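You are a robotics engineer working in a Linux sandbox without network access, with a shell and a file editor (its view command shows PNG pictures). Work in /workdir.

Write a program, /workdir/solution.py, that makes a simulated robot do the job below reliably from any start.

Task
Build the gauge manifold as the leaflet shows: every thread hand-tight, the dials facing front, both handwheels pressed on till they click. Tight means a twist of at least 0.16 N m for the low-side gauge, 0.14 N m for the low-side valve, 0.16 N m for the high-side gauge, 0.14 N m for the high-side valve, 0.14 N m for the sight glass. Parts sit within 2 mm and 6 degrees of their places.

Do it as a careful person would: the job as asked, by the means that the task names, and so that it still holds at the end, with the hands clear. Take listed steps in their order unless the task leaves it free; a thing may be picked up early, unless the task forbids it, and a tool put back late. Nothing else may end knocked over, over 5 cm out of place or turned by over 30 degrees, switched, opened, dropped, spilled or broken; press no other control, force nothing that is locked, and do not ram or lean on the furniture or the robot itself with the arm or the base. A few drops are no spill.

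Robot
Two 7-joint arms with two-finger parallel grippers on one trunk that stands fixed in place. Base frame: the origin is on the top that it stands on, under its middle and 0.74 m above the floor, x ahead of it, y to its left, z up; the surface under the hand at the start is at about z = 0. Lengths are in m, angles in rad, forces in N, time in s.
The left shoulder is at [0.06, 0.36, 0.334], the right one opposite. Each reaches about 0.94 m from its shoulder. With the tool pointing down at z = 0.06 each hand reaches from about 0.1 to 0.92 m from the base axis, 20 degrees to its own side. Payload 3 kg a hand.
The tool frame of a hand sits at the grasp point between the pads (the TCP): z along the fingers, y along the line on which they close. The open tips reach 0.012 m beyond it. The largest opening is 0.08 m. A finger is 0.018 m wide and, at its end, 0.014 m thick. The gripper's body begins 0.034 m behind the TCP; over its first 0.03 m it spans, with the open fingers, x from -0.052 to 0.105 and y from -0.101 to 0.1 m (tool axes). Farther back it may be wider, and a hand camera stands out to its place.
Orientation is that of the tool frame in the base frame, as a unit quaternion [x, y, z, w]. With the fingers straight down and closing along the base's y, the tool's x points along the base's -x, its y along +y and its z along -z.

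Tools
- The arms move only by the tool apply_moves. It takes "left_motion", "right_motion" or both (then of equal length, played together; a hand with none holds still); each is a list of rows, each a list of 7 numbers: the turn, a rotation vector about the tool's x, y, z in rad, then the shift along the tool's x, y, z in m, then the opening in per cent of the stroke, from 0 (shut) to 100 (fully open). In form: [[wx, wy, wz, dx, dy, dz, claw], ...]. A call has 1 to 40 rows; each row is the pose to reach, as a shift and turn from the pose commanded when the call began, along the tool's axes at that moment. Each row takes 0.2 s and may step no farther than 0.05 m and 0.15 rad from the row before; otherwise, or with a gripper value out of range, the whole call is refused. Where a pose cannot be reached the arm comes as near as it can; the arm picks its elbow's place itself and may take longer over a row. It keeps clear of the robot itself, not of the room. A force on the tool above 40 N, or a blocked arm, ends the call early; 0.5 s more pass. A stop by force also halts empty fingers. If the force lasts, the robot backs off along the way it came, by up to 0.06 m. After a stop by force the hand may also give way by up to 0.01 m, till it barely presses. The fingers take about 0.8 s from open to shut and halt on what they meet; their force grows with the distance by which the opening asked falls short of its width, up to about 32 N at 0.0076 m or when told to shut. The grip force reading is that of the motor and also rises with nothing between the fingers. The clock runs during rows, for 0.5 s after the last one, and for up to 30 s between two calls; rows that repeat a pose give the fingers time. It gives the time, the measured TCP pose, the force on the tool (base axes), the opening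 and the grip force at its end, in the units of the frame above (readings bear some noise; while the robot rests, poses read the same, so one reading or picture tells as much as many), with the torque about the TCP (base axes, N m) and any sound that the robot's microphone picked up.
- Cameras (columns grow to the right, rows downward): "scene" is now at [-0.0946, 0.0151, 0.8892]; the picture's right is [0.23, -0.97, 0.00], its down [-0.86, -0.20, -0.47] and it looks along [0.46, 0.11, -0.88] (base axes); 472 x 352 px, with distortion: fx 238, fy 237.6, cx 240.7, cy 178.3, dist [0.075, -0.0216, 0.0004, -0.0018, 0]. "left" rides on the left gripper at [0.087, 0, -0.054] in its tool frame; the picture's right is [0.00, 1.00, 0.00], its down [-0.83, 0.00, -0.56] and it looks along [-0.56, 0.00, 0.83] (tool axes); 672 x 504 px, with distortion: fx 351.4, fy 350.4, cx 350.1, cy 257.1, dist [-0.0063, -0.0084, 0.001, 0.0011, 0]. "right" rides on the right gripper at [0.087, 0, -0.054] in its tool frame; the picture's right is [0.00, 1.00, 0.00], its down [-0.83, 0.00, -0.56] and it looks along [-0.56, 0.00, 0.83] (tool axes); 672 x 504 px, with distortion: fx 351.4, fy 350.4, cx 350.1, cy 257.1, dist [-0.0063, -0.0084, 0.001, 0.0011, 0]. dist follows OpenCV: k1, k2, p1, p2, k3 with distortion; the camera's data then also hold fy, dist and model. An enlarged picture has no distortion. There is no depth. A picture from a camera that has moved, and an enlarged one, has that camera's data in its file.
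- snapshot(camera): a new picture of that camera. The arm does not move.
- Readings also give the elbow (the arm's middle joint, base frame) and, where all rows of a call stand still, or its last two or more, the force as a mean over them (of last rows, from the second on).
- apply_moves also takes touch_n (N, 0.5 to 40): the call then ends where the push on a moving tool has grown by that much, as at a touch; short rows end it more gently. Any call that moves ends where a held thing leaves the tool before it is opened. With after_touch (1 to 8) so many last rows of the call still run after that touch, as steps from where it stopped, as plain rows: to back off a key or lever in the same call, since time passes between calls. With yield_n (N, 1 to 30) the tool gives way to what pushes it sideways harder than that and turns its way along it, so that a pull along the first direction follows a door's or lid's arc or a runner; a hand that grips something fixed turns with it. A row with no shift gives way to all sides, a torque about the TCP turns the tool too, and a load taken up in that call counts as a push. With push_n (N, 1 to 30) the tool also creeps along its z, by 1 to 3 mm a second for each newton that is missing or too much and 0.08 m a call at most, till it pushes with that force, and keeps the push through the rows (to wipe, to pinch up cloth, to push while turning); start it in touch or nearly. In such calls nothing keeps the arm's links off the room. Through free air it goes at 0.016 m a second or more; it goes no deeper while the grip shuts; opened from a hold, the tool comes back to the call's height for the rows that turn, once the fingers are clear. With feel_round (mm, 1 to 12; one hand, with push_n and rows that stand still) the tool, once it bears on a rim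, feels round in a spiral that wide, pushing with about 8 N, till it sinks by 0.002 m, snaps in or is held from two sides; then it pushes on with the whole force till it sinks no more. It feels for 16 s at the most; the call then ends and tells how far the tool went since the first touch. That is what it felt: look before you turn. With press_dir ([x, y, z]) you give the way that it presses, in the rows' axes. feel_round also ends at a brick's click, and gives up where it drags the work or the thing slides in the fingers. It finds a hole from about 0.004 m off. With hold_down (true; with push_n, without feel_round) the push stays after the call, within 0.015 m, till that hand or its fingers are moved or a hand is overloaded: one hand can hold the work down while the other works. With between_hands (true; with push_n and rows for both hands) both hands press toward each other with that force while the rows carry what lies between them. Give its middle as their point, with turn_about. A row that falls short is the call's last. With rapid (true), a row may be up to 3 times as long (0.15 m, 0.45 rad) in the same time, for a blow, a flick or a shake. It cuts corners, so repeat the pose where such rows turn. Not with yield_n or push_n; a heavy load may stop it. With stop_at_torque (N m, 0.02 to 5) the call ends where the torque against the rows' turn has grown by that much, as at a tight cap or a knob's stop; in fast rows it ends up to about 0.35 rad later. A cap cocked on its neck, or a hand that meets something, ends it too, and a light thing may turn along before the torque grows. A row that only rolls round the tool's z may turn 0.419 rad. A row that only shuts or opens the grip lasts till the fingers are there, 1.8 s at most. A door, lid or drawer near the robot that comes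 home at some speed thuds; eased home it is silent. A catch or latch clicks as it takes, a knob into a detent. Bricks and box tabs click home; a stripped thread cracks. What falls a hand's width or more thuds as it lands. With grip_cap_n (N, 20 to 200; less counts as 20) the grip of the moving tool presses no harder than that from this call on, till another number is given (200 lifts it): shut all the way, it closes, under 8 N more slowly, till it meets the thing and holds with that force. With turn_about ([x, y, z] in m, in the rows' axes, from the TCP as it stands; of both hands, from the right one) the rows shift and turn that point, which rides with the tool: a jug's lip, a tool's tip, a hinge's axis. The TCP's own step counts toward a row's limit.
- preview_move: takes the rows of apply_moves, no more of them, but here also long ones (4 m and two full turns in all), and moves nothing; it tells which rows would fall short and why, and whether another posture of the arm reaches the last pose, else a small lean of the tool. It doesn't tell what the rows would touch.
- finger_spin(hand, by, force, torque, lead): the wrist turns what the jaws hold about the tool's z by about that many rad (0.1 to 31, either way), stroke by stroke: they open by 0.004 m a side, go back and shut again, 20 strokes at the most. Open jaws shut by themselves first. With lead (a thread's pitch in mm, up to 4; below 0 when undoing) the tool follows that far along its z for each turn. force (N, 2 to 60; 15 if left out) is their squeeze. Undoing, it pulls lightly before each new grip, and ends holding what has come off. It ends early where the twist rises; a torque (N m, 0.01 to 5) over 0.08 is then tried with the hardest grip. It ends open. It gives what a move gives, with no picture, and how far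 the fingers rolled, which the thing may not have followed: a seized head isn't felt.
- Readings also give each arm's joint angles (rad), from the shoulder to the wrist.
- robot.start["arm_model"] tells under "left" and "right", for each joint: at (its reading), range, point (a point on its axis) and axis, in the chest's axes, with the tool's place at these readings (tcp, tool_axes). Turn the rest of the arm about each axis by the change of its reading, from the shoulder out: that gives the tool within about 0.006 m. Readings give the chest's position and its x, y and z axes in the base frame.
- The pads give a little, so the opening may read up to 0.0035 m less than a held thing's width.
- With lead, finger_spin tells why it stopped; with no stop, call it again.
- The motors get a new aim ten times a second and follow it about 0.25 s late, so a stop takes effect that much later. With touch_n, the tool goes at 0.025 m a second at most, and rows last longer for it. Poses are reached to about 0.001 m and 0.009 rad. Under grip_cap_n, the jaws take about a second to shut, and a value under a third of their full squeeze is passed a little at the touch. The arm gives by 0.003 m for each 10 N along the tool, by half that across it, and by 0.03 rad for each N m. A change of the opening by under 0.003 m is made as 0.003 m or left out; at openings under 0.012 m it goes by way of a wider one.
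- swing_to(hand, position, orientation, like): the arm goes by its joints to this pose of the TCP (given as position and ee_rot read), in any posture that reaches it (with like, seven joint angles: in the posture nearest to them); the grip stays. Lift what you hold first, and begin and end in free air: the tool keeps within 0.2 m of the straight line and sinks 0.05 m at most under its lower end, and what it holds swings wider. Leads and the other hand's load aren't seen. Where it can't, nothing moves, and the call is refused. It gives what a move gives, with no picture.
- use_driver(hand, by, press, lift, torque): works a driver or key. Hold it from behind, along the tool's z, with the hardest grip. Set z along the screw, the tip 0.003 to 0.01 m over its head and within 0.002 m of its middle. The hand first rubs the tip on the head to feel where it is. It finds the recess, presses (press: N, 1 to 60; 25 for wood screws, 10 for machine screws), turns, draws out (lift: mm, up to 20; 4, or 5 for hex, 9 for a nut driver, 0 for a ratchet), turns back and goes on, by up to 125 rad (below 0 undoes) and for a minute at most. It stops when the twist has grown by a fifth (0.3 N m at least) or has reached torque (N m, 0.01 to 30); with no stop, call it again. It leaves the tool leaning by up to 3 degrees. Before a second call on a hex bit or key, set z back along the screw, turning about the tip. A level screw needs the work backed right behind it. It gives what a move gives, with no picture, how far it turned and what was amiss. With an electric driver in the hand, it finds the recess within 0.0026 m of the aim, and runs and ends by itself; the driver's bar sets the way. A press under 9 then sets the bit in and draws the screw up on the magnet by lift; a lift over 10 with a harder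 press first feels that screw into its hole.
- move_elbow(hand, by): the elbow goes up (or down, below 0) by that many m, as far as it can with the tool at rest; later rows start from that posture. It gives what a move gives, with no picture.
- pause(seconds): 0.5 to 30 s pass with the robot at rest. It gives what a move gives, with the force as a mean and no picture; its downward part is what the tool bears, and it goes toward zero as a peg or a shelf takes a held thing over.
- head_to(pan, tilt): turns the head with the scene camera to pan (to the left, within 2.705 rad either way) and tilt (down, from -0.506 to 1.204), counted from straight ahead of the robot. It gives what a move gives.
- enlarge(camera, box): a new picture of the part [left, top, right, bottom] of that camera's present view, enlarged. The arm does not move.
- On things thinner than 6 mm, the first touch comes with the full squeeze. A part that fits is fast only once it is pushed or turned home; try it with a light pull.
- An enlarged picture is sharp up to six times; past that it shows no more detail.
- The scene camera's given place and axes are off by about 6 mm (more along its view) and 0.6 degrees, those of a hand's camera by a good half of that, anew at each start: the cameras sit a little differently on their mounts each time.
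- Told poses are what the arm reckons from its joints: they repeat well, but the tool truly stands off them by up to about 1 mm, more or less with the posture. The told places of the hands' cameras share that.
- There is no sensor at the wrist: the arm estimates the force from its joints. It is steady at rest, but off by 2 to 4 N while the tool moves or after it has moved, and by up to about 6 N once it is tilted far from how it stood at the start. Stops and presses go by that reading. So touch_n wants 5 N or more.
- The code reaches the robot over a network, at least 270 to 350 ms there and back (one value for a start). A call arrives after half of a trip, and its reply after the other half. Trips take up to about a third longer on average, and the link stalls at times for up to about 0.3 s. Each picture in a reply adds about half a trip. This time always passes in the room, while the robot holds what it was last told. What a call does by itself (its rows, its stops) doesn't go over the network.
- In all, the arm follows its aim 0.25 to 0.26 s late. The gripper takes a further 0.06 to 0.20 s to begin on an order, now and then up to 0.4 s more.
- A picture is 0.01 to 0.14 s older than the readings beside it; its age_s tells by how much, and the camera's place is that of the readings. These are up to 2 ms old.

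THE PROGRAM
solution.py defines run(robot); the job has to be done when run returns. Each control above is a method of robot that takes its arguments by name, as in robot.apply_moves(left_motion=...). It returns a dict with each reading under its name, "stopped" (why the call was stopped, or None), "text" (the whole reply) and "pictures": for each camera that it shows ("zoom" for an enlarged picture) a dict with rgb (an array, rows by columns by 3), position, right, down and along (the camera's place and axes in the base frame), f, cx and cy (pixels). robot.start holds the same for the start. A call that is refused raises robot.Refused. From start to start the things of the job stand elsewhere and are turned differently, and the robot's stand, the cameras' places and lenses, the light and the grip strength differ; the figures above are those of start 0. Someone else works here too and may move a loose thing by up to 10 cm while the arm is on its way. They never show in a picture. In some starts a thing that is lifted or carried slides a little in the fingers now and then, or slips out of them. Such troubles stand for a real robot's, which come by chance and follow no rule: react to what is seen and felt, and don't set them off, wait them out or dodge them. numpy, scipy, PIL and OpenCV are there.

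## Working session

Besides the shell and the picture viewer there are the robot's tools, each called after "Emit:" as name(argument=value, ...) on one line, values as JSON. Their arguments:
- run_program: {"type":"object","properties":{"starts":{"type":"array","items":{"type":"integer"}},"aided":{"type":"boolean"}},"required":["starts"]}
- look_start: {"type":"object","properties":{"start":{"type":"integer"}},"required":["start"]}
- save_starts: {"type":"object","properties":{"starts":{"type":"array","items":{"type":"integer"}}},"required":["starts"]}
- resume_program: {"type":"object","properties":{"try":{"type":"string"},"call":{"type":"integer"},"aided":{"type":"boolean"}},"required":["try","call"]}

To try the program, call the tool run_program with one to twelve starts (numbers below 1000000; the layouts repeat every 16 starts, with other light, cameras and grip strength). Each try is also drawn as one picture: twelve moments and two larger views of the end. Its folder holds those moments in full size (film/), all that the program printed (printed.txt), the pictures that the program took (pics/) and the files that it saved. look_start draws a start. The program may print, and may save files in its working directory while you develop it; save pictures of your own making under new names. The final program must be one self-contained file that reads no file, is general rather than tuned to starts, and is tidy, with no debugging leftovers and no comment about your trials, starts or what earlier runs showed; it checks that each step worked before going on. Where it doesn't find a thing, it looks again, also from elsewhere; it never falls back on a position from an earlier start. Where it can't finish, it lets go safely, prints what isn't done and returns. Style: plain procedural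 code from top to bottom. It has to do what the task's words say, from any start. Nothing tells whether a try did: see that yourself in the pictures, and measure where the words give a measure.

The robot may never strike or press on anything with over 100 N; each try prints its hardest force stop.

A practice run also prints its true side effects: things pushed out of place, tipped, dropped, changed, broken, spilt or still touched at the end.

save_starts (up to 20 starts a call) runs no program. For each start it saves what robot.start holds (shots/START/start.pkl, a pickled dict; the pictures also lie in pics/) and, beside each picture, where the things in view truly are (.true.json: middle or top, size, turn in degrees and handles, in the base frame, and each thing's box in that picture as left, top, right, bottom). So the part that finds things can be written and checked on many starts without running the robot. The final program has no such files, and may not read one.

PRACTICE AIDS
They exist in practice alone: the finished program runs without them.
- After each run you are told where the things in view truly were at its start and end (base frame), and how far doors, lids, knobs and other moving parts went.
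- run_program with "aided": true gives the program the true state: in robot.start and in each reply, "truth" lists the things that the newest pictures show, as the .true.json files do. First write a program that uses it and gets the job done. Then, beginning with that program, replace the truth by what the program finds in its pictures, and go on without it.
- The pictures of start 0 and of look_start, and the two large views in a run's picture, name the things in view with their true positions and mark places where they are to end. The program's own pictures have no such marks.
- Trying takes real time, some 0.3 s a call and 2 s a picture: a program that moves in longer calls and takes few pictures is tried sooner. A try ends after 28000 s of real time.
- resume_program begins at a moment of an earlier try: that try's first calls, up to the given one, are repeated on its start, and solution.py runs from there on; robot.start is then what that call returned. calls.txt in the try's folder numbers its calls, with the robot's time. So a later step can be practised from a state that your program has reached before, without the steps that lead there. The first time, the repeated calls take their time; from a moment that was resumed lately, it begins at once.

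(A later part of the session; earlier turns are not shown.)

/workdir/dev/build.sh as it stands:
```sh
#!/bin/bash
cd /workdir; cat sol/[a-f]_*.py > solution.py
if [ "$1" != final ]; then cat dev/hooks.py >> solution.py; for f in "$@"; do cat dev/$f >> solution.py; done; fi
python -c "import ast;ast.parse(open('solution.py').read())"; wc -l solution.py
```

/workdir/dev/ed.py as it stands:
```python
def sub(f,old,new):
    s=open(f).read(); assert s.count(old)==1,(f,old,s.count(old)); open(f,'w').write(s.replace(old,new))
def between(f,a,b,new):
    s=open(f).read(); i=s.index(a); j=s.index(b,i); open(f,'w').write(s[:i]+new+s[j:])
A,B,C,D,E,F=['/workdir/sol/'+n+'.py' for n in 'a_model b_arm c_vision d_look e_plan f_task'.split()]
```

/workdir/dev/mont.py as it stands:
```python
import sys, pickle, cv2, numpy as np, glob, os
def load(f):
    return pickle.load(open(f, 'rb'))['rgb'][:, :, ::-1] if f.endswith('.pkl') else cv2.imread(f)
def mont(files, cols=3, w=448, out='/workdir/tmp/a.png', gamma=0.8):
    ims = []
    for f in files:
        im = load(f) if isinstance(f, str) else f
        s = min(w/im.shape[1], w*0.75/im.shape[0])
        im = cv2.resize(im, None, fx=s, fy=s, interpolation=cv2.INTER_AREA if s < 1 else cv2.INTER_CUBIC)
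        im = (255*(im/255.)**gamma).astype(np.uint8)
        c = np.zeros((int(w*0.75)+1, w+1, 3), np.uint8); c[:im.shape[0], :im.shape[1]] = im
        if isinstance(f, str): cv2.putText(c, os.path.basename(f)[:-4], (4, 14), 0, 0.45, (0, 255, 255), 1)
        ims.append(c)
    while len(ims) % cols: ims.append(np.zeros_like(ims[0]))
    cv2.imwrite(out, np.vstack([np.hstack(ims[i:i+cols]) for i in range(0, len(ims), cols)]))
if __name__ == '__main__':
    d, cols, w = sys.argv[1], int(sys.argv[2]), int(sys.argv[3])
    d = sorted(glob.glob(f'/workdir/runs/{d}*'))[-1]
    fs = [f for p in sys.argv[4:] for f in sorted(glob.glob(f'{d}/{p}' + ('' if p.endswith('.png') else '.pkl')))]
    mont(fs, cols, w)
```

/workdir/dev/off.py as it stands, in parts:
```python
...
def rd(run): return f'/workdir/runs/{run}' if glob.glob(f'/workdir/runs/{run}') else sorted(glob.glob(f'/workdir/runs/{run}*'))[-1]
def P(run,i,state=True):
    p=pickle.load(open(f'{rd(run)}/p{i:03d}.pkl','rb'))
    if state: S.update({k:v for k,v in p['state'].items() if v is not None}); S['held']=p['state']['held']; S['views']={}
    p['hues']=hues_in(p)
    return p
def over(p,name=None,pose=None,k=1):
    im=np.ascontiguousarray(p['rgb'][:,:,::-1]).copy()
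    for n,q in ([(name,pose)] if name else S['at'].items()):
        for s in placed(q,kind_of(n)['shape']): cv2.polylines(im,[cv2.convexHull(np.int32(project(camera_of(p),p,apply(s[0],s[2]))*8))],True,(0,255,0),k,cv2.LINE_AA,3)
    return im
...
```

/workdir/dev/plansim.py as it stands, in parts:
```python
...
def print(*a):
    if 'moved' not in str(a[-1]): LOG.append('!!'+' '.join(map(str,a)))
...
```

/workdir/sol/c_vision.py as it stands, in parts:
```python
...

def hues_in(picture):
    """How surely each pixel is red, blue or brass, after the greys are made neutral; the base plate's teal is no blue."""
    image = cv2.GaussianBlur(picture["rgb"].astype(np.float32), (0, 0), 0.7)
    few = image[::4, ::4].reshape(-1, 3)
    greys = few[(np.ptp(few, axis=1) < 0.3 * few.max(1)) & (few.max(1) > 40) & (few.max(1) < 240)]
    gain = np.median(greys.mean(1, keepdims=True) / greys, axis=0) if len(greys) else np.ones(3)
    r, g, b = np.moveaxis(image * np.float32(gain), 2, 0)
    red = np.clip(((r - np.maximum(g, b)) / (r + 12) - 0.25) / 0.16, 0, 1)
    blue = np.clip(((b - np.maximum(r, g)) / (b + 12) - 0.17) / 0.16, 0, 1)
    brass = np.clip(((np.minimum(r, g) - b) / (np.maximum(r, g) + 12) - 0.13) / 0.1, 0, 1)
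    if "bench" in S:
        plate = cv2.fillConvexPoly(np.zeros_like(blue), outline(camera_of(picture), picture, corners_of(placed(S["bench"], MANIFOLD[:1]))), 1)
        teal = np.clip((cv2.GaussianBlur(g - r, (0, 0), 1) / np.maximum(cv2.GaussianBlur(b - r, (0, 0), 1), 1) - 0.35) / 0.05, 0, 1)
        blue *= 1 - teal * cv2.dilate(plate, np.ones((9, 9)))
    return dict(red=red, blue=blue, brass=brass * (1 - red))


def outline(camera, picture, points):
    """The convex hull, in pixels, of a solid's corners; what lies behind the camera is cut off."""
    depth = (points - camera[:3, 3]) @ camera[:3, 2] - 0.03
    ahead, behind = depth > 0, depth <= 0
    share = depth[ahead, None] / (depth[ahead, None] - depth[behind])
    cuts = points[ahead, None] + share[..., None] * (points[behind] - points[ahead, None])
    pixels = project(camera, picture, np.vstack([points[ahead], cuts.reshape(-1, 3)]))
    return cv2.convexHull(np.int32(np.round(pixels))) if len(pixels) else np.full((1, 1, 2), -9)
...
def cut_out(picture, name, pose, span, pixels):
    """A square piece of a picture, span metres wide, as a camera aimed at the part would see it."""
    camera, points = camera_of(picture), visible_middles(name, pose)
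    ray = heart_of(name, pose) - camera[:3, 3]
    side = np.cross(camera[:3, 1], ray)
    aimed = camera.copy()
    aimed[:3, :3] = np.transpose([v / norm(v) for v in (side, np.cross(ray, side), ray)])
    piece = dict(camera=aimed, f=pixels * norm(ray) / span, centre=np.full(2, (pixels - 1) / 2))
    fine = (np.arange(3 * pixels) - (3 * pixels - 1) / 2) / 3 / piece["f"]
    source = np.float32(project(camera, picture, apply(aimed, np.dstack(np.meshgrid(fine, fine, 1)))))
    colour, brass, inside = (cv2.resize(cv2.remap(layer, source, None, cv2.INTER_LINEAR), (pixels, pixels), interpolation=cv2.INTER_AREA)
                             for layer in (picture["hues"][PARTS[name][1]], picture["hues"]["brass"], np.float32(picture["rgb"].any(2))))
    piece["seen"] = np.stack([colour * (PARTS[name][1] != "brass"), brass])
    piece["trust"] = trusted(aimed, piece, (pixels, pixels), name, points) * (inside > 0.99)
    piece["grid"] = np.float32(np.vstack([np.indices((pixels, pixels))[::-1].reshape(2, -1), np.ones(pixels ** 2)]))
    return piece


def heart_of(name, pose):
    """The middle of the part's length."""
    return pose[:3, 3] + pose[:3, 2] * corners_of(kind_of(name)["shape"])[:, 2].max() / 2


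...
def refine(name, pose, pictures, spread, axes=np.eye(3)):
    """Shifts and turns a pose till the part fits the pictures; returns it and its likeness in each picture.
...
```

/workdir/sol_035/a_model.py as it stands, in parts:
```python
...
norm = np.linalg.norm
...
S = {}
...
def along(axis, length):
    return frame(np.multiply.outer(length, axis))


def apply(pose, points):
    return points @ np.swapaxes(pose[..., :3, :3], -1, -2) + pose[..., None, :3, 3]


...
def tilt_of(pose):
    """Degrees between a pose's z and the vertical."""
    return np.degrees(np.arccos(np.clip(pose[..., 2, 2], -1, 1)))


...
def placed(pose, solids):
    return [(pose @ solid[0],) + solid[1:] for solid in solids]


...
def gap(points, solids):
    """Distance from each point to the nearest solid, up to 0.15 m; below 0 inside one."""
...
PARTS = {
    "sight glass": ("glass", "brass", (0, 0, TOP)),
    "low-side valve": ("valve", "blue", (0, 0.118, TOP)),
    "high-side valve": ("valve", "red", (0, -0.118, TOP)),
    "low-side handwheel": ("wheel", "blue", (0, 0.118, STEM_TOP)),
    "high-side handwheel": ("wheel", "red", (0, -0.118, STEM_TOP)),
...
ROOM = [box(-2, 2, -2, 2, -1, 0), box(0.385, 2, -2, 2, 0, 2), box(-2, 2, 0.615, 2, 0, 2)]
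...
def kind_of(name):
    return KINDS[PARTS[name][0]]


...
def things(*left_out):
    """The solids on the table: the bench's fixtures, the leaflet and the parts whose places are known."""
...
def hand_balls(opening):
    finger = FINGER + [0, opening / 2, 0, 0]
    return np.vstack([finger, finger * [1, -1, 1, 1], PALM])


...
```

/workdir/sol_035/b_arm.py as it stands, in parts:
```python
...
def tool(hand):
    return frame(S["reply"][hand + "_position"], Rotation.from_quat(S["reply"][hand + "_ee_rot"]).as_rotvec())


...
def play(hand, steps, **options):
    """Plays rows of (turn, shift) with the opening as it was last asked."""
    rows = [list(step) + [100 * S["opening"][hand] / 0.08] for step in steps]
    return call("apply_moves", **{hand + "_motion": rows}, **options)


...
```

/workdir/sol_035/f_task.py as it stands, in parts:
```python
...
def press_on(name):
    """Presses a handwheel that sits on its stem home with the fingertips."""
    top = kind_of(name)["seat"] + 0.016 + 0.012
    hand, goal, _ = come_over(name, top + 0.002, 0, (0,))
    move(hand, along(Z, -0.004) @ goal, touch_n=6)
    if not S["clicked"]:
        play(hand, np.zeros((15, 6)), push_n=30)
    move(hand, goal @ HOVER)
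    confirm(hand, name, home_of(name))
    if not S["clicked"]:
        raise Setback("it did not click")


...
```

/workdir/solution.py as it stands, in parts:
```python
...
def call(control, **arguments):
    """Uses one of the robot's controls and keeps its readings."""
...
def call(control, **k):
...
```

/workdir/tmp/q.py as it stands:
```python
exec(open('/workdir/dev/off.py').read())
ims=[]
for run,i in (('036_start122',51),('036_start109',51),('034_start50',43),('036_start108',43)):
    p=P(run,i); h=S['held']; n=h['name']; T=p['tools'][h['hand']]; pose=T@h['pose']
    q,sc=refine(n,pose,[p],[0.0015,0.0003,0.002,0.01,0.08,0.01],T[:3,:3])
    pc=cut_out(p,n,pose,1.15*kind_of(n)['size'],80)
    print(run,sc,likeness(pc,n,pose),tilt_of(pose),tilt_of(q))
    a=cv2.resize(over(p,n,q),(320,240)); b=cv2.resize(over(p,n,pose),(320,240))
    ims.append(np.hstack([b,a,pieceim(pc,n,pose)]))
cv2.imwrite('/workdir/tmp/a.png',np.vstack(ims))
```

View /workdir/tmp/a.png

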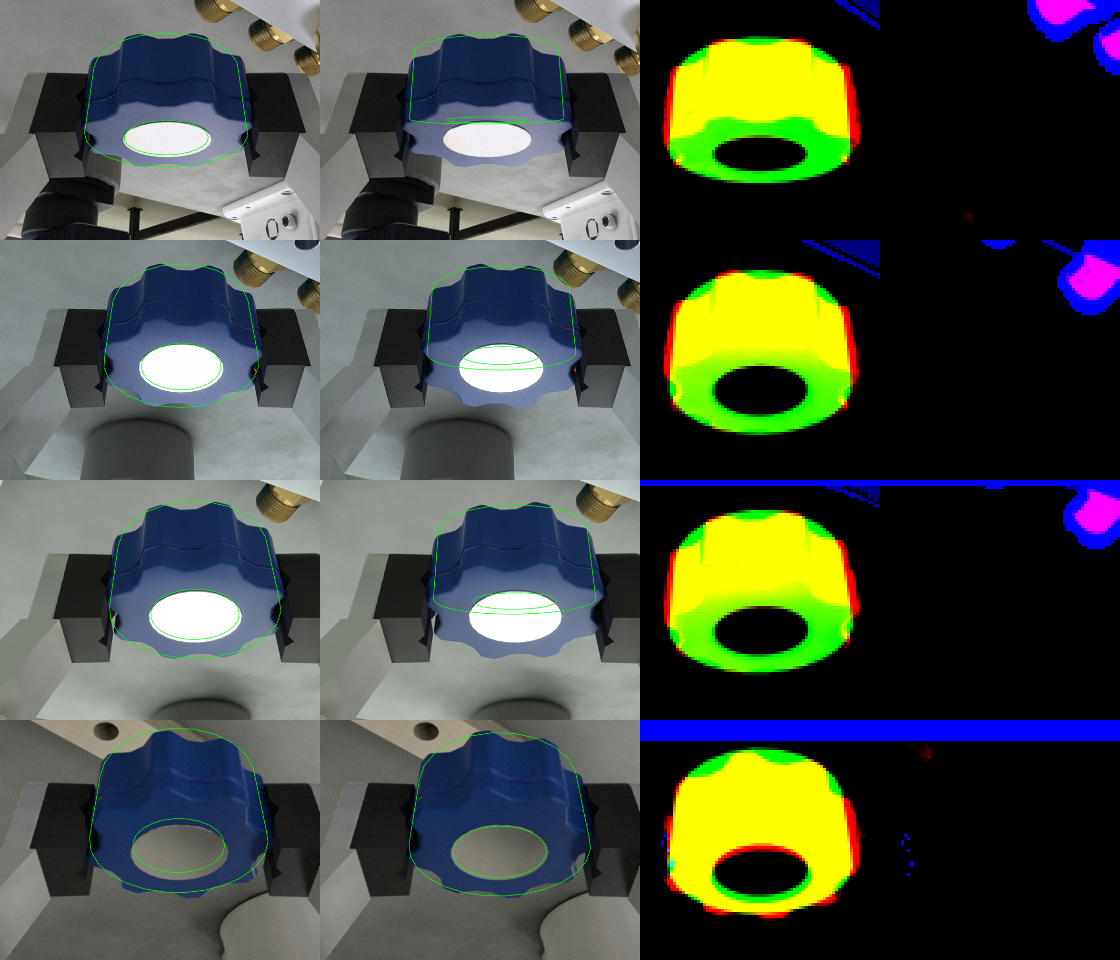

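```bash
cd /workdir && cp -r sol sol_036 && cat > tmp/e.py <<'E'
exec(open('/workdir/dev/ed.py').read())
sub(C,'''    return dict(red=red, blue=blue, brass=brass * (1 - red))
''','''    return dict(red=red, blue=blue, brass=brass * (1 - red))


def glare_in(picture, colour):
    """How surely each pixel lies in a patch that has only a pale tint of red or blue, as such a part has where it mirrors a lamp."""
    r, g, b = neutral(picture)
    tint = (r - np.maximum(g, b) - 8 if colour == "red" else b - np.maximum(r, g) - 4) / 6
    pale = np.clip(tint, 0, 1) * (1 - picture["hues"][colour])
    return cv2.dilate(cv2.morphologyEx(pale, cv2.MORPH_OPEN, np.ones((9, 9))), np.ones((3, 3)))
''')
sub(C,'''def hues_in(picture):
    """How surely each pixel is red, blue or brass, after the greys are made neutral; the base plate's teal is no blue."""
    image =''','''def neutral(picture):
    """The picture's red, green and blue after its greys are made neutral."""
    image =''')
sub(C,'''    r, g, b = np.moveaxis(image * np.float32(gain), 2, 0)
''','''    return np.moveaxis(image * np.float32(gain), 2, 0)


def hues_in(picture):
    """How surely each pixel is red, blue or brass; the base plate's teal is no blue."""
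    r, g, b = neutral(picture)
''')
sub(C,'''    colour, brass, inside = (cv2.resize(cv2.remap(layer, source, None, cv2.INTER_LINEAR), (pixels, pixels), interpolation=cv2.INTER_AREA)
                             for layer in (picture["hues"][PARTS[name][1]], picture["hues"]["brass"], np.float32(picture["rgb"].any(2))))
''','''
    def resampled(layer):
        return cv2.resize(cv2.remap(layer, source, None, cv2.INTER_LINEAR), (pixels, pixels), interpolation=cv2.INTER_AREA)

    colour, brass, inside = map(resampled, (picture["hues"][PARTS[name][1]], picture["hues"]["brass"], np.float32(picture["rgb"].any(2))))
''')
sub(C,'''* (inside > 0.99)
''','''* (inside > 0.99)
    if S["held"] and PARTS[name][0] == "wheel":
        piece["trust"][0] *= 1 - resampled(glare_in(picture, PARTS[name][1]))
''')
E
python tmp/e.py && cat > tmp/held.py <<'E'
exec(open('/workdir/dev/off.py').read())
import os
k=int(sys.argv[1]); new=glare_in; rows=[]
for d in sorted(glob.glob('/workdir/runs/02[4-9]*')+glob.glob('/workdir/runs/03[0-46]*'))[k::2]:
    if not os.path.exists(d+'/log.txt'): continue
    import re
    for i in sorted({int(m) for m in re.findall(r'glance \S+ handwheel p(\d+)',open(d+'/log.txt').read())}):
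        try: p=P(d.split('/')[-1],i)
        except Exception as e: continue
        h=S['held']
        if not h or 'wheel' not in h['name'] or h['name'] not in p['truth']: continue
        n=h['name']; T=p['tools'][h['hand']]; pose=T@h['pose']; t=p['truth'][n]; out=[]
        for g in (lambda pic,c: np.zeros(pic['rgb'].shape[:2],np.float32),new):
            glare_in=g
            q,sc=refine(n,pose,[p],[0.0015,0.0003,0.002,0.01,0.08,0.01],T[:3,:3])
            out+=[sc[0],norm(heart_of(n,q)-t['centre'])*1000,abs(tilt_of(q)-t['tilt'])]
        rows.append(out)
        if max(out[1],out[4])>2.6 or max(out[2],out[5])>5 or min(out[0],out[3])<0.78: print(d[-12:],i,n[:4],'ttilt',t['tilt'],np.round(out,2),flush=True)
rows=np.array(rows); print(len(rows),'median',np.median(rows,0).round(2),'mean',rows.mean(0).round(2))
E
export OMP_NUM_THREADS=1 OPENBLAS_NUM_THREADS=1; (timeout 400 python tmp/held.py 0 > tmp/k0.txt 2>&1 & timeout 400 python tmp/held.py 1 > tmp/k1.txt 2>&1; wait); cat tmp/k0.txt tmp/k1.txt; python tmp/q.py; sed -n 146,156p runs/036_start109/log.txt | cut -c1-220; sort -n tmp/memlog.txt | awk '{print $NF}' | sort -n | tail -1
```

```text
/030_start22 59 high ttilt 1 [0.9  2.47 2.35 0.92 2.66 2.22]
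/030_start24 59 high ttilt 0 [ 0.84  1.96 14.11  0.9   2.2   5.45]
/030_start24 60 high ttilt 12 [0.86 1.94 6.9  0.9  2.14 2.91]
/031_start35 96 high ttilt 111 [0.92 1.75 5.53 0.93 1.55 6.08]
/031_start35 100 high ttilt 0 [0.95 2.7  1.58 0.95 2.7  1.57]
/031_start35 101 high ttilt 0 [0.93 2.99 1.68 0.94 2.98 1.25]
/033_start32 39 high ttilt 0 [0.94 2.95 2.43 0.94 2.93 2.48]
/033_start41 74 low- ttilt 1 [0.94 2.73 0.6  0.94 2.71 0.6 ]
/033_start41 81 high ttilt 0 [ 0.91  2.78 10.37  0.93  2.74  3.52]
/033_start41 82 high ttilt 10 [0.91 3.66 7.51 0.93 3.44 8.88]
/034_start48 51 low- ttilt 0 [ 0.91  2.92 15.53  0.91  1.67  2.57]
/034_start48 52 low- ttilt 14 [ 0.92  2.45 13.22  0.94  2.38 13.24]
/034_start50 43 low- ttilt 0 [ 0.85  3.76 22.44  0.86  1.09  2.54]
/034_start50 44 low- ttilt 22 [ 0.87  4.25 18.63  0.88  4.12 18.42]
/034_start52 52 low- ttilt 1 [0.88 2.8  0.47 0.9  3.14 0.17]
/034_start56 59 high ttilt 1 [ 0.84  1.68 12.62  0.9   1.1   2.29]
/034_start56 60 high ttilt 13 [ 0.87  2.13 10.    0.91  1.05  2.9 ]
036_start103 43 low- ttilt 0 [0.89 1.2  5.8  0.91 1.67 5.96]
036_start103 44 low- ttilt 5 [0.84 2.69 4.42 0.88 2.29 2.78]
036_start103 51 high ttilt 0 [ 0.86  2.55 13.49  0.9   1.76  2.7 ]
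036_start108 52 high ttilt 1 [0.94 3.06 0.51 0.94 2.95 0.78]
67 median [0.93 1.78 1.58 0.93 1.7  1.53] mean [0.91 1.87 3.53 0.92 1.79 2.26]
s/029_start4 55 low- ttilt 3 [0.94 2.67 1.33 0.94 2.67 1.33]
/030_start23 35 low- ttilt 1 [0.95 3.81 0.68 0.95 3.86 0.63]
/034_start53 61 high ttilt 0 [ 0.86  2.39 18.64  0.88  1.32  1.54]
/034_start53 62 high ttilt 10 [0.85 5.05 3.49 0.88 1.8  2.89]
/034_start58 55 low- ttilt 1 [ 0.87  5.31 18.59  0.88  1.05  2.52]
/034_start58 56 low- ttilt 21 [ 0.87  6.64 17.5   0.9   3.08 20.61]
036_start107 59 high ttilt 2 [0.95 3.13 1.69 0.95 3.29 1.7 ]
036_start109 51 low- ttilt 0 [ 0.85  4.56 21.11  0.86  0.64  1.77]
036_start109 52 low- ttilt 21 [ 0.88  4.46 15.06  0.89  4.73 14.22]
036_start109 59 low- ttilt 1 [0.92 2.73 4.06 0.92 2.73 4.06]
036_start109 60 low- ttilt 3 [0.94 4.9  1.4  0.94 4.92 1.38]
036_start109 67 high ttilt 0 [ 0.88  2.06 12.64  0.91  1.66  2.27]
036_start109 68 high ttilt 12 [0.89 2.46 7.68 0.91 2.18 3.03]
036_start122 51 low- ttilt 0 [ 0.86  5.28 20.35  0.87  1.33  3.59]
036_start122 52 low- ttilt 21 [ 0.87  5.57 15.51  0.9   3.76 18.28]
62 median [0.92 1.53 1.63 0.93 1.49 1.5 ] mean [0.91 2.04 3.7  0.92 1.71 2.32]
036_start122 [np.float32(0.86575836)] 0.85894597 0.21557391915889146 3.592233254905352
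036_start109 [np.float32(0.8614639)] 0.85971224 0.16210984738171105 1.774651734572885
034_start50 [np.float32(0.85877824)] 0.8575522 0.1146355493058455 2.5394916039252577
036_start108 [np.float32(0.9310884)] 0.9027785 0.25626420128131966 2.225495135136929
[1006s #491]   stop finger_spin {} the twist at the wrist rose to the torque asked for [] z 0.1165 w 0.0413 F [1.8, -1.0, 0.4]
[1009s #494] glance low-side gauge p76 0.99 at [0.3048 0.0718 0.082 ] tilt 0 ERR [-0.2 -0.2 -0. ] ttilt 0 tyaw -89.0 yaw 1 moved [ 0.  0. -0.] cpu 0.1
[1009s #494] screw_in low-side gauge turned 3.00 cpu 0.3
[1016s #498] measure low-side gauge p78 scores [0.97 0.97] at [0.3043 0.0719 0.0815] tilt 0 ERR [-0.7 -0.1 -0.5] ttilt 0 tyaw -89.0 yaw -0 cpu 5.8
[1016s #498] install low-side gauge DONE cpu 8.8
[1028s #506] take_stock p79 cpu 0.1
[1028s #506] plan high-side gauge left cost 4.9 lean 31/62 across 0.063 open 0.080 gc 0.8 goal [0.3598 0.2148 0.01  ] 0 cpu 0.4
[1042s #511]   stop apply_moves {'touch_n': 8}  the force on the tool changed by as much as was asked; the  [] z 0.0349 w 0.0799 F [2.7, -1.2, 0.1]
[1042s #511] !! high-side gauge - the hand could not get to it
[1052s #520] take_stock p81 cpu 0.1
[1065s #525] measure high-side gauge p83 scores [0.98 0.98] at [ 0.3585 -0.1116  0.0137] tilt 93 ERR [ 0.5 -0.6  0.7] ttilt 90 tyaw -1.0 yaw 93 cpu 5.2
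1627
```

View /workdir/tmp/a.png

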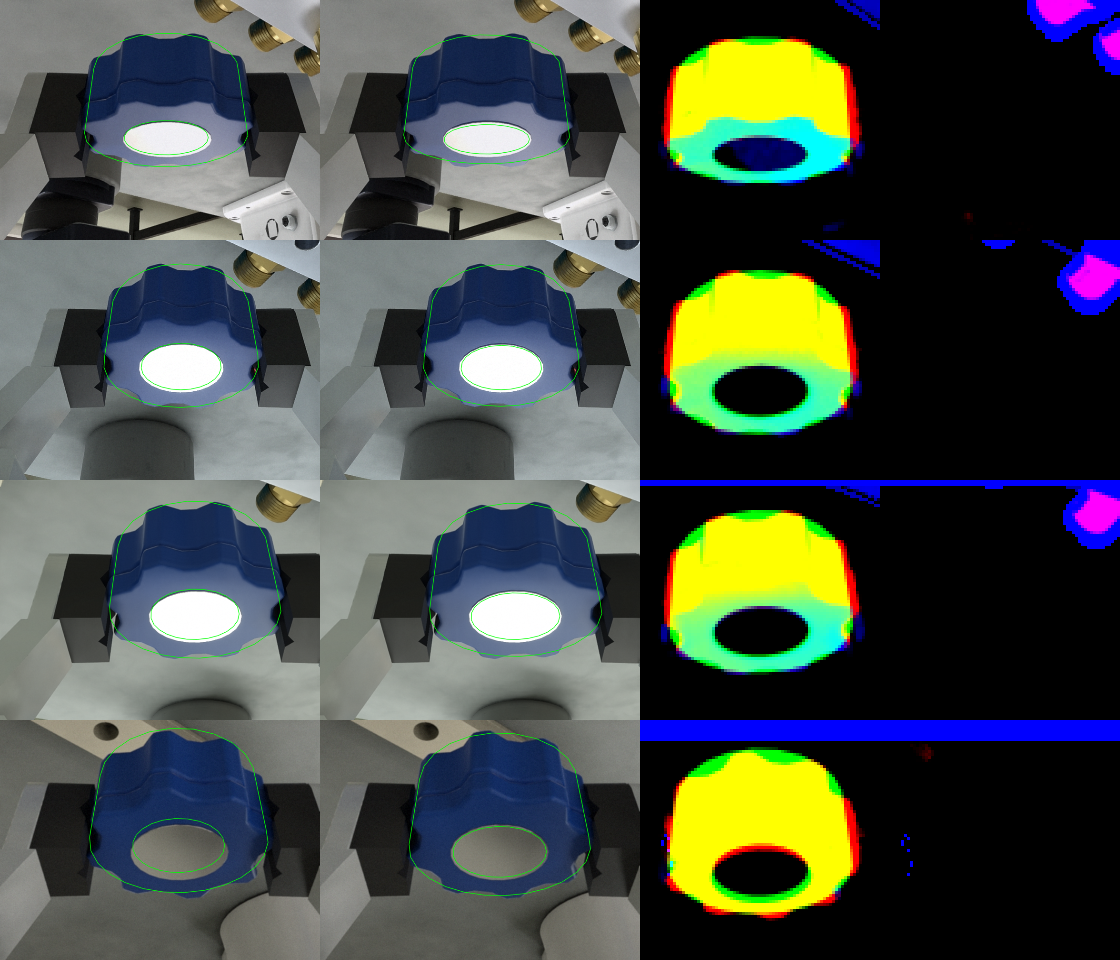

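```bash
cd /workdir && cat > tmp/e.py <<'E'
exec(open('/workdir/dev/ed.py').read())
sub(F,'''    """Presses a handwheel that sits on its stem home with the fingertips."""''','''    """Presses a handwheel that sits on its stem home with the fingertips; one that sits high is eased down first."""''')
sub(F,'''    if not S["clicked"]:
        play(hand, np.zeros((15, 6)), push_n=30)
''','''    for force in (8, 14, 20):
        if tool(hand)[2, 3] > goal[2, 3] + 0.003:
            play(hand, np.zeros((10, 6)), push_n=force)
    if not S["clicked"]:
        play(hand, np.zeros((15, 6)), push_n=30)
''')
E
python tmp/e.py; cat > tmp/t.py <<'E'
import re,glob,collections,numpy as np
R=collections.defaultdict(list)
for d in sorted(glob.glob('/workdir/runs/03[046]*')):
    for l in open(d+'/log.txt'):
        m=re.search(r'glance (.*?) p(\d+) ([\d.]+) at .* tilt (\d+) ERR \[(.*?)\] ttilt (\d+)',l)
        if m:
            k=m[1].split()[-1]; e=abs(int(m[4])-int(m[6])); R[k].append(e)
            if e>7 and k!='handwheel': print(d[-12:],l[:170].rstrip())
for k,v in R.items(): print(k,len(v),np.percentile(v,[50,90,99]))
z=[float(re.search(r' z ([\d.]+) w',l)[1]) for d in glob.glob('/workdir/runs/03[046]*') for l in open(d+'/log.txt') if "touch_n': 6" in l and ' w 0.0 ' in l]
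print(np.sort(z))
E
python tmp/t.py; cat > tmp/v.py <<'E'
exec(open('/workdir/dev/off.py').read())
p=P('036_start109',80); T=p['tools']['left']; n='high-side gauge'; print(T, S['at'][n], p['truth'][n])
for d in (0.04,0.045,0.05,0.055,0.06):
    t=T@along(Z,d); b=hand_balls(0.08); pts=apply(t,b[:,:3])
    g=gap(pts,things(n)+ROOM[:1])-b[:,3]; o=gap(pts,placed(S['at'][n],kind_of(n)['shape']))-b[:,3]
    print(t[:3,3],'others',g.min().round(4),b[g.argmin()],pts[g.argmin()]-S['bench'][:3,3],'own',o.min().round(4),b[o.argmin()])
cv2.imwrite('/workdir/tmp/a.png',np.hstack([over(p),cv2.resize(cv2.imread(sorted(glob.glob(rd('036_start109')+'/film/*'))[10]),(672,504))]))
E
python tmp/v.py; sed -n 156,160p runs/036_start109/log.txt | cut -c1-200
```

```text
/030_start22 [881s #456] glance low-side gauge p67 0.94 at [0.4055 0.3615 0.0566] tilt 7 ERR [ 6.5  1.5 -3.4] ttilt 22 tyaw 92.0 yaw 179 moved [-4.7 -0.1 -1.4] cpu 0.4
/030_start22 [885s #459] glance low-side gauge p68 0.45 at [0.4099 0.3645 0.043 ] tilt 2 ERR [23.9 35.5 20. ] ttilt 92 tyaw 84.0 yaw 148 moved [ -0.5  -0.6 -12. ] cpu 0.1
/030_start22 [917s #474] glance low-side gauge p72 0.78 at [0.4041 0.3723 0.1192] tilt 135 ERR [ 2.1 -0.7 15.2] ttilt 60 tyaw 21.0 yaw -14 moved [-6.4  6.7 23.3] cpu 0.5
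/030_start28 [877s #404] glance high-side gauge p74 0.96 at [0.4068 0.265  0.057 ] tilt 3 ERR [ 1.8  2.  -2. ] ttilt 24 tyaw -58.0 yaw 29 moved [-0.2 -0.3  1. ] cpu 0.4
/030_start28 [881s #407] glance high-side gauge p75 0.40 at [0.41   0.2653 0.0236] tilt 1 ERR [ -4.  -25.7  -3.4] ttilt 104 tyaw -46.0 yaw -54 moved [  0.2  -0.1 -31.4] cpu 0.1
/034_start53 [892s #441] glance low-side gauge p80 0.03 at [0.3547 0.1222 0.0774] tilt 1 ERR [147.7 -91.8  64.4] ttilt 90 tyaw -134.0 yaw 17 moved [-0.  -0.1 -7.6] cpu 0.1
/034_start53 [1188s #565] glance high-side gauge p103 0.98 at [0.4091 0.2651 0.0614] tilt 1 ERR [ 2.1 -0.9 -0.6] ttilt 9 tyaw -44.0 yaw 46 moved [-0.1 -0.   0.1] cpu 0.5
/034_start53 [1190s #567] glance high-side gauge p104 0.98 at [0.4082 0.2656 0.0995] tilt 1 ERR [ 2.2 -0.4 -0.5] ttilt 9 tyaw -45.0 yaw 45 moved [-0.   0.   0.1] cpu 0.7
/034_start53 [1212s #571] glance high-side gauge p105 0.98 at [0.4107 0.2648 0.061 ] tilt 1 ERR [ 1.7 -0.2 -1. ] ttilt 10 tyaw -44.0 yaw 45 moved [ 0.  -0.   0.1] cpu 0.6
036_start111 [1149s #552] glance high-side gauge p86 0.97 at [0.358  0.0194 0.0874] tilt 0 ERR [ 2.  -2.6 -4.6] ttilt 10 tyaw -89.0 yaw 2 moved [0.  0.1 0.1] cpu 0.6
036_start111 [1154s #555] glance high-side gauge p87 0.00 at [0.3545 0.0187 0.083 ] tilt 1 ERR [-134.5   46.7   70. ] ttilt 90 tyaw -42.0 yaw 3 moved [-0.2 -0.1 -2. ] cpu 0.1
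glass 85 [1. 2. 4.]
valve 192 [1. 2. 5.]
handwheel 173 [ 1.   13.   20.28]
gauge 285 [ 0.  2. 89.]
[0.0948 0.095  0.0952 0.0953 0.0956 0.0956 0.0957 0.0957 0.0957 0.0958
 0.0958 0.0958 0.0959 0.0959 0.0959 0.0959 0.0959 0.096  0.096  0.096
 0.096  0.096  0.0961 0.0961 0.0961 0.0961 0.0961 0.0961 0.0961 0.0962
 0.0962 0.0962 0.0962 0.0963 0.0965 0.0965 0.0966 0.0968 0.0969 0.097
 0.106  0.1062 0.1068 0.1077]
[[-0.3136  0.9437 -0.1052  0.365 ]
 [ 0.8026  0.3226  0.5018 -0.1599]
 [ 0.5075  0.0729 -0.8586  0.0698]
 [ 0.      0.      0.      1.    ]] [[-0.064  -0.9978 -0.0198  0.3588]
 [-0.0347  0.022  -0.9992 -0.0655]
 [ 0.9974 -0.0632 -0.036   0.0145]
 [ 0.      0.      0.      1.    ]] {'name': 'high-side gauge', 'centre': [0.358, -0.111, 0.013], 'size': [0.063, 0.026, 0.092], 'yaw': -1.0, 'tilt': 90, 'foot_top_z': [0.0, 0.026]}
[ 0.3608 -0.1398  0.0355] others 0.002 [-0.006 -0.051  0.009  0.003] [ 0.0087 -0.1764  0.021 ] own 0.0096 [ 0.    -0.043  0.009  0.003]
[ 0.3603 -0.1373  0.0312] others 0.0002 [-0.006 -0.051  0.009  0.003] [ 0.0082 -0.1739  0.0167] own 0.0084 [ 0.006 -0.043  0.009  0.003]
[ 0.3597 -0.1348  0.0269] others 0.0002 [-0.006 -0.051  0.002  0.003] [ 0.0084 -0.1749  0.0184] own 0.0083 [ 0.006 -0.043  0.009  0.003]
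[ 0.3592 -0.1323  0.0226] others 0.0013 [-0.006 -0.051 -0.005  0.003] [ 0.0086 -0.1759  0.0201] own 0.0083 [ 0.006 -0.043  0.002  0.003]
[ 0.3587 -0.1298  0.0183] others 0.0006 [-0.006 -0.051 -0.005  0.003] [ 0.0081 -0.1734  0.0158] own 0.0083 [ 0.    -0.043  0.009  0.003]
[1065s #525] measure high-side gauge p83 scores [0.98 0.98] at [ 0.3585 -0.1116  0.0137] tilt 93 ERR [ 0.5 -0.6  0.7] ttilt 90 tyaw -1.0 yaw 93 cpu 5.2
[1065s #525] plan high-side gauge left cost 8.3 lean 31/62 across 0.063 open 0.080 gc 1.3 goal [0.3598 0.2148 0.01  ] 0 cpu 0.4
[1065s #525] plan high-side gauge left cost 4.8 lean 12/10 across 0.063 open 0.080 gc 1.3 goal [ 0.12   -0.0322  0.0132] 90 cpu 0.8
[1065s #525] plan high-side gauge left cost 8.0 lean 12/10 across 0.063 open 0.080 gc 1.3 goal [ 0.1369 -0.0154  0.0132] 90 cpu 0.8
[1100s #533] pick_up high-side gauge p84 scores [0.97 0.98 0.98] w 0.0627 cpu 0.2Traceback (most recent call last):
  File "/workdir/tmp/v.py", line 7, in <module>
    cv2.imwrite('/workdir/tmp/a.png',np.hstack([over(p),cv2.resize(cv2.imread(sorted(glob.glob(rd('036_start109')+'/film/*'))[10]),(672,504))]))
                                     ~~~~~~~~~^^^^^^^^^^^^^^^^^^^^^^^^^^^^^^^^^^^^^^^^^^^^^^^^^^^^^^^^^^^^^^^^^^^^^^^^^^^^^^^^^^^^^^^^^^^^^^^^^
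    return _nx.concatenate(arrs, 1, dtype=dtype, casting=casting)
           ~~~~~~~~~~~~~~~^^^^^^^^^^^^^^^^^^^^^^^^^^^^^^^^^^^^^^^
ValueError: all the input array dimensions except for the concatenation axis must match exactly, but along dimension 0, the array at index 0 has size 506 and the array at index 1 has size 504
```

View /workdir/tmp/a.png

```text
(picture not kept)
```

```bash
cd /workdir && dev/build.sh final && python -m pyflakes solution.py 2>&1 | head; python -c "import solution" && grep -n -i -E 'pickle|open\(|truth|debug|trial' solution.py; diff <(cat sol_035/[a-f]_*.py) solution.py; cp solution.py tmp/final_037.py
rm -rf __pycache__
```

```text
1731 solution.py
python3.13: No module named pyflakes
770:            trials = [(values + share * step * units, misfit(values + share * step * units, blur)) for share in (0.5, 1, 2)]
771:            best, then = min(trials, key=lambda trial: trial[1] @ trial[1])
527,528c527,528
< def hues_in(picture):
<     """How surely each pixel is red, blue or brass, after the greys are made neutral; the base plate's teal is no blue."""
---
> def neutral(picture):
>     """The picture's red, green and blue after its greys are made neutral."""
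533c533,538
<     r, g, b = np.moveaxis(image * np.float32(gain), 2, 0)
---
>     return np.moveaxis(image * np.float32(gain), 2, 0)
> 
> 
> def hues_in(picture):
>     """How surely each pixel is red, blue or brass; the base plate's teal is no blue."""
>     r, g, b = neutral(picture)
543a549,556
> def glare_in(picture, colour):
>     """How surely each pixel lies in a patch that has only a pale tint of red or blue, as such a part has where it mirrors a lamp."""
>     r, g, b = neutral(picture)
>     tint = (r - np.maximum(g, b) - 8 if colour == "red" else b - np.maximum(r, g) - 4) / 6
>     pale = np.clip(tint, 0, 1) * (1 - picture["hues"][colour])
>     return cv2.dilate(cv2.morphologyEx(pale, cv2.MORPH_OPEN, np.ones((9, 9))), np.ones((3, 3)))
> 
> 
576c589
<     for some in np.array_split(poses, len(poses) // 4000 + 1):
---
>     for some in np.array_split(poses, len(poses) // 1000 + 1):
605c618
<         picture["smooth"] = np.sqrt(gaussian_filter(picture["rgb"].astype(float), (0.7, 0.7, 0)) + 5)
---
>         picture["smooth"] = np.sqrt(gaussian_filter(picture["rgb"].astype(np.float32), (0.7, 0.7, 0)) + 5)
680,681c693,697
<     colour, brass, inside = (cv2.resize(cv2.remap(layer, source, None, cv2.INTER_LINEAR), (pixels, pixels), interpolation=cv2.INTER_AREA)
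<                              for layer in (picture["hues"][PARTS[name][1]], picture["hues"]["brass"], np.float32(picture["rgb"].any(2))))
---
> 
>     def resampled(layer):
>         return cv2.resize(cv2.remap(layer, source, None, cv2.INTER_LINEAR), (pixels, pixels), interpolation=cv2.INTER_AREA)
> 
>     colour, brass, inside = map(resampled, (picture["hues"][PARTS[name][1]], picture["hues"]["brass"], np.float32(picture["rgb"].any(2))))
683a700,701
>     if S["held"] and PARTS[name][0] == "wheel":
>         piece["trust"][0] *= 1 - resampled(glare_in(picture, PARTS[name][1]))
1104,1107c1122,1126
<         balls, these = hand_balls(opening), openings == opening
<         gaps = gap(apply(tools[these], balls[:, :3]), solids) - balls[:, 3]
<         fingers, palm = gaps[:, :2 * len(FINGER)].min(1), gaps[:, 2 * len(FINGER):].min(1)
<         costs[these] = np.where(gaps.min(1) < least, np.inf, 120 * np.maximum(0.006 - fingers, 0) + 120 * np.maximum(0.012 - palm, 0))
---
>         balls, rows = hand_balls(opening), np.flatnonzero(openings == opening)
>         for these in np.array_split(rows, len(rows) // 500 + 1):
>             gaps = gap(apply(tools[these], balls[:, :3]), solids) - balls[:, 3]
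>             fingers, palm = gaps[:, :2 * len(FINGER)].min(1), gaps[:, 2 * len(FINGER):].min(1)
>             costs[these] = np.where(gaps.min(1) < least, np.inf, 120 * (np.maximum(0.006 - fingers, 0) + np.maximum(0.012 - palm, 0)))
1293c1312
<     rooms = gap(corners_of(own)[::5] + np.linspace(0, 1, 7)[:, None, None, None] * shifts[:, None], things(name)).min(2)
---
>     rooms = np.array([gap(corners_of(own)[::5] + share * shifts[:, None], things(name)).min(1) for share in np.linspace(0, 1, 7)])
1602c1621
<     """Presses a handwheel that sits on its stem home with the fingertips."""
---
>     """Presses a handwheel that sits on its stem home with the fingertips; one that sits high is eased down first."""
1605a1625,1627
>     for force in (8, 14, 20):
>         if tool(hand)[2, 3] > goal[2, 3] + 0.003:
>             play(hand, np.zeros((10, 6)), push_n=force)
```

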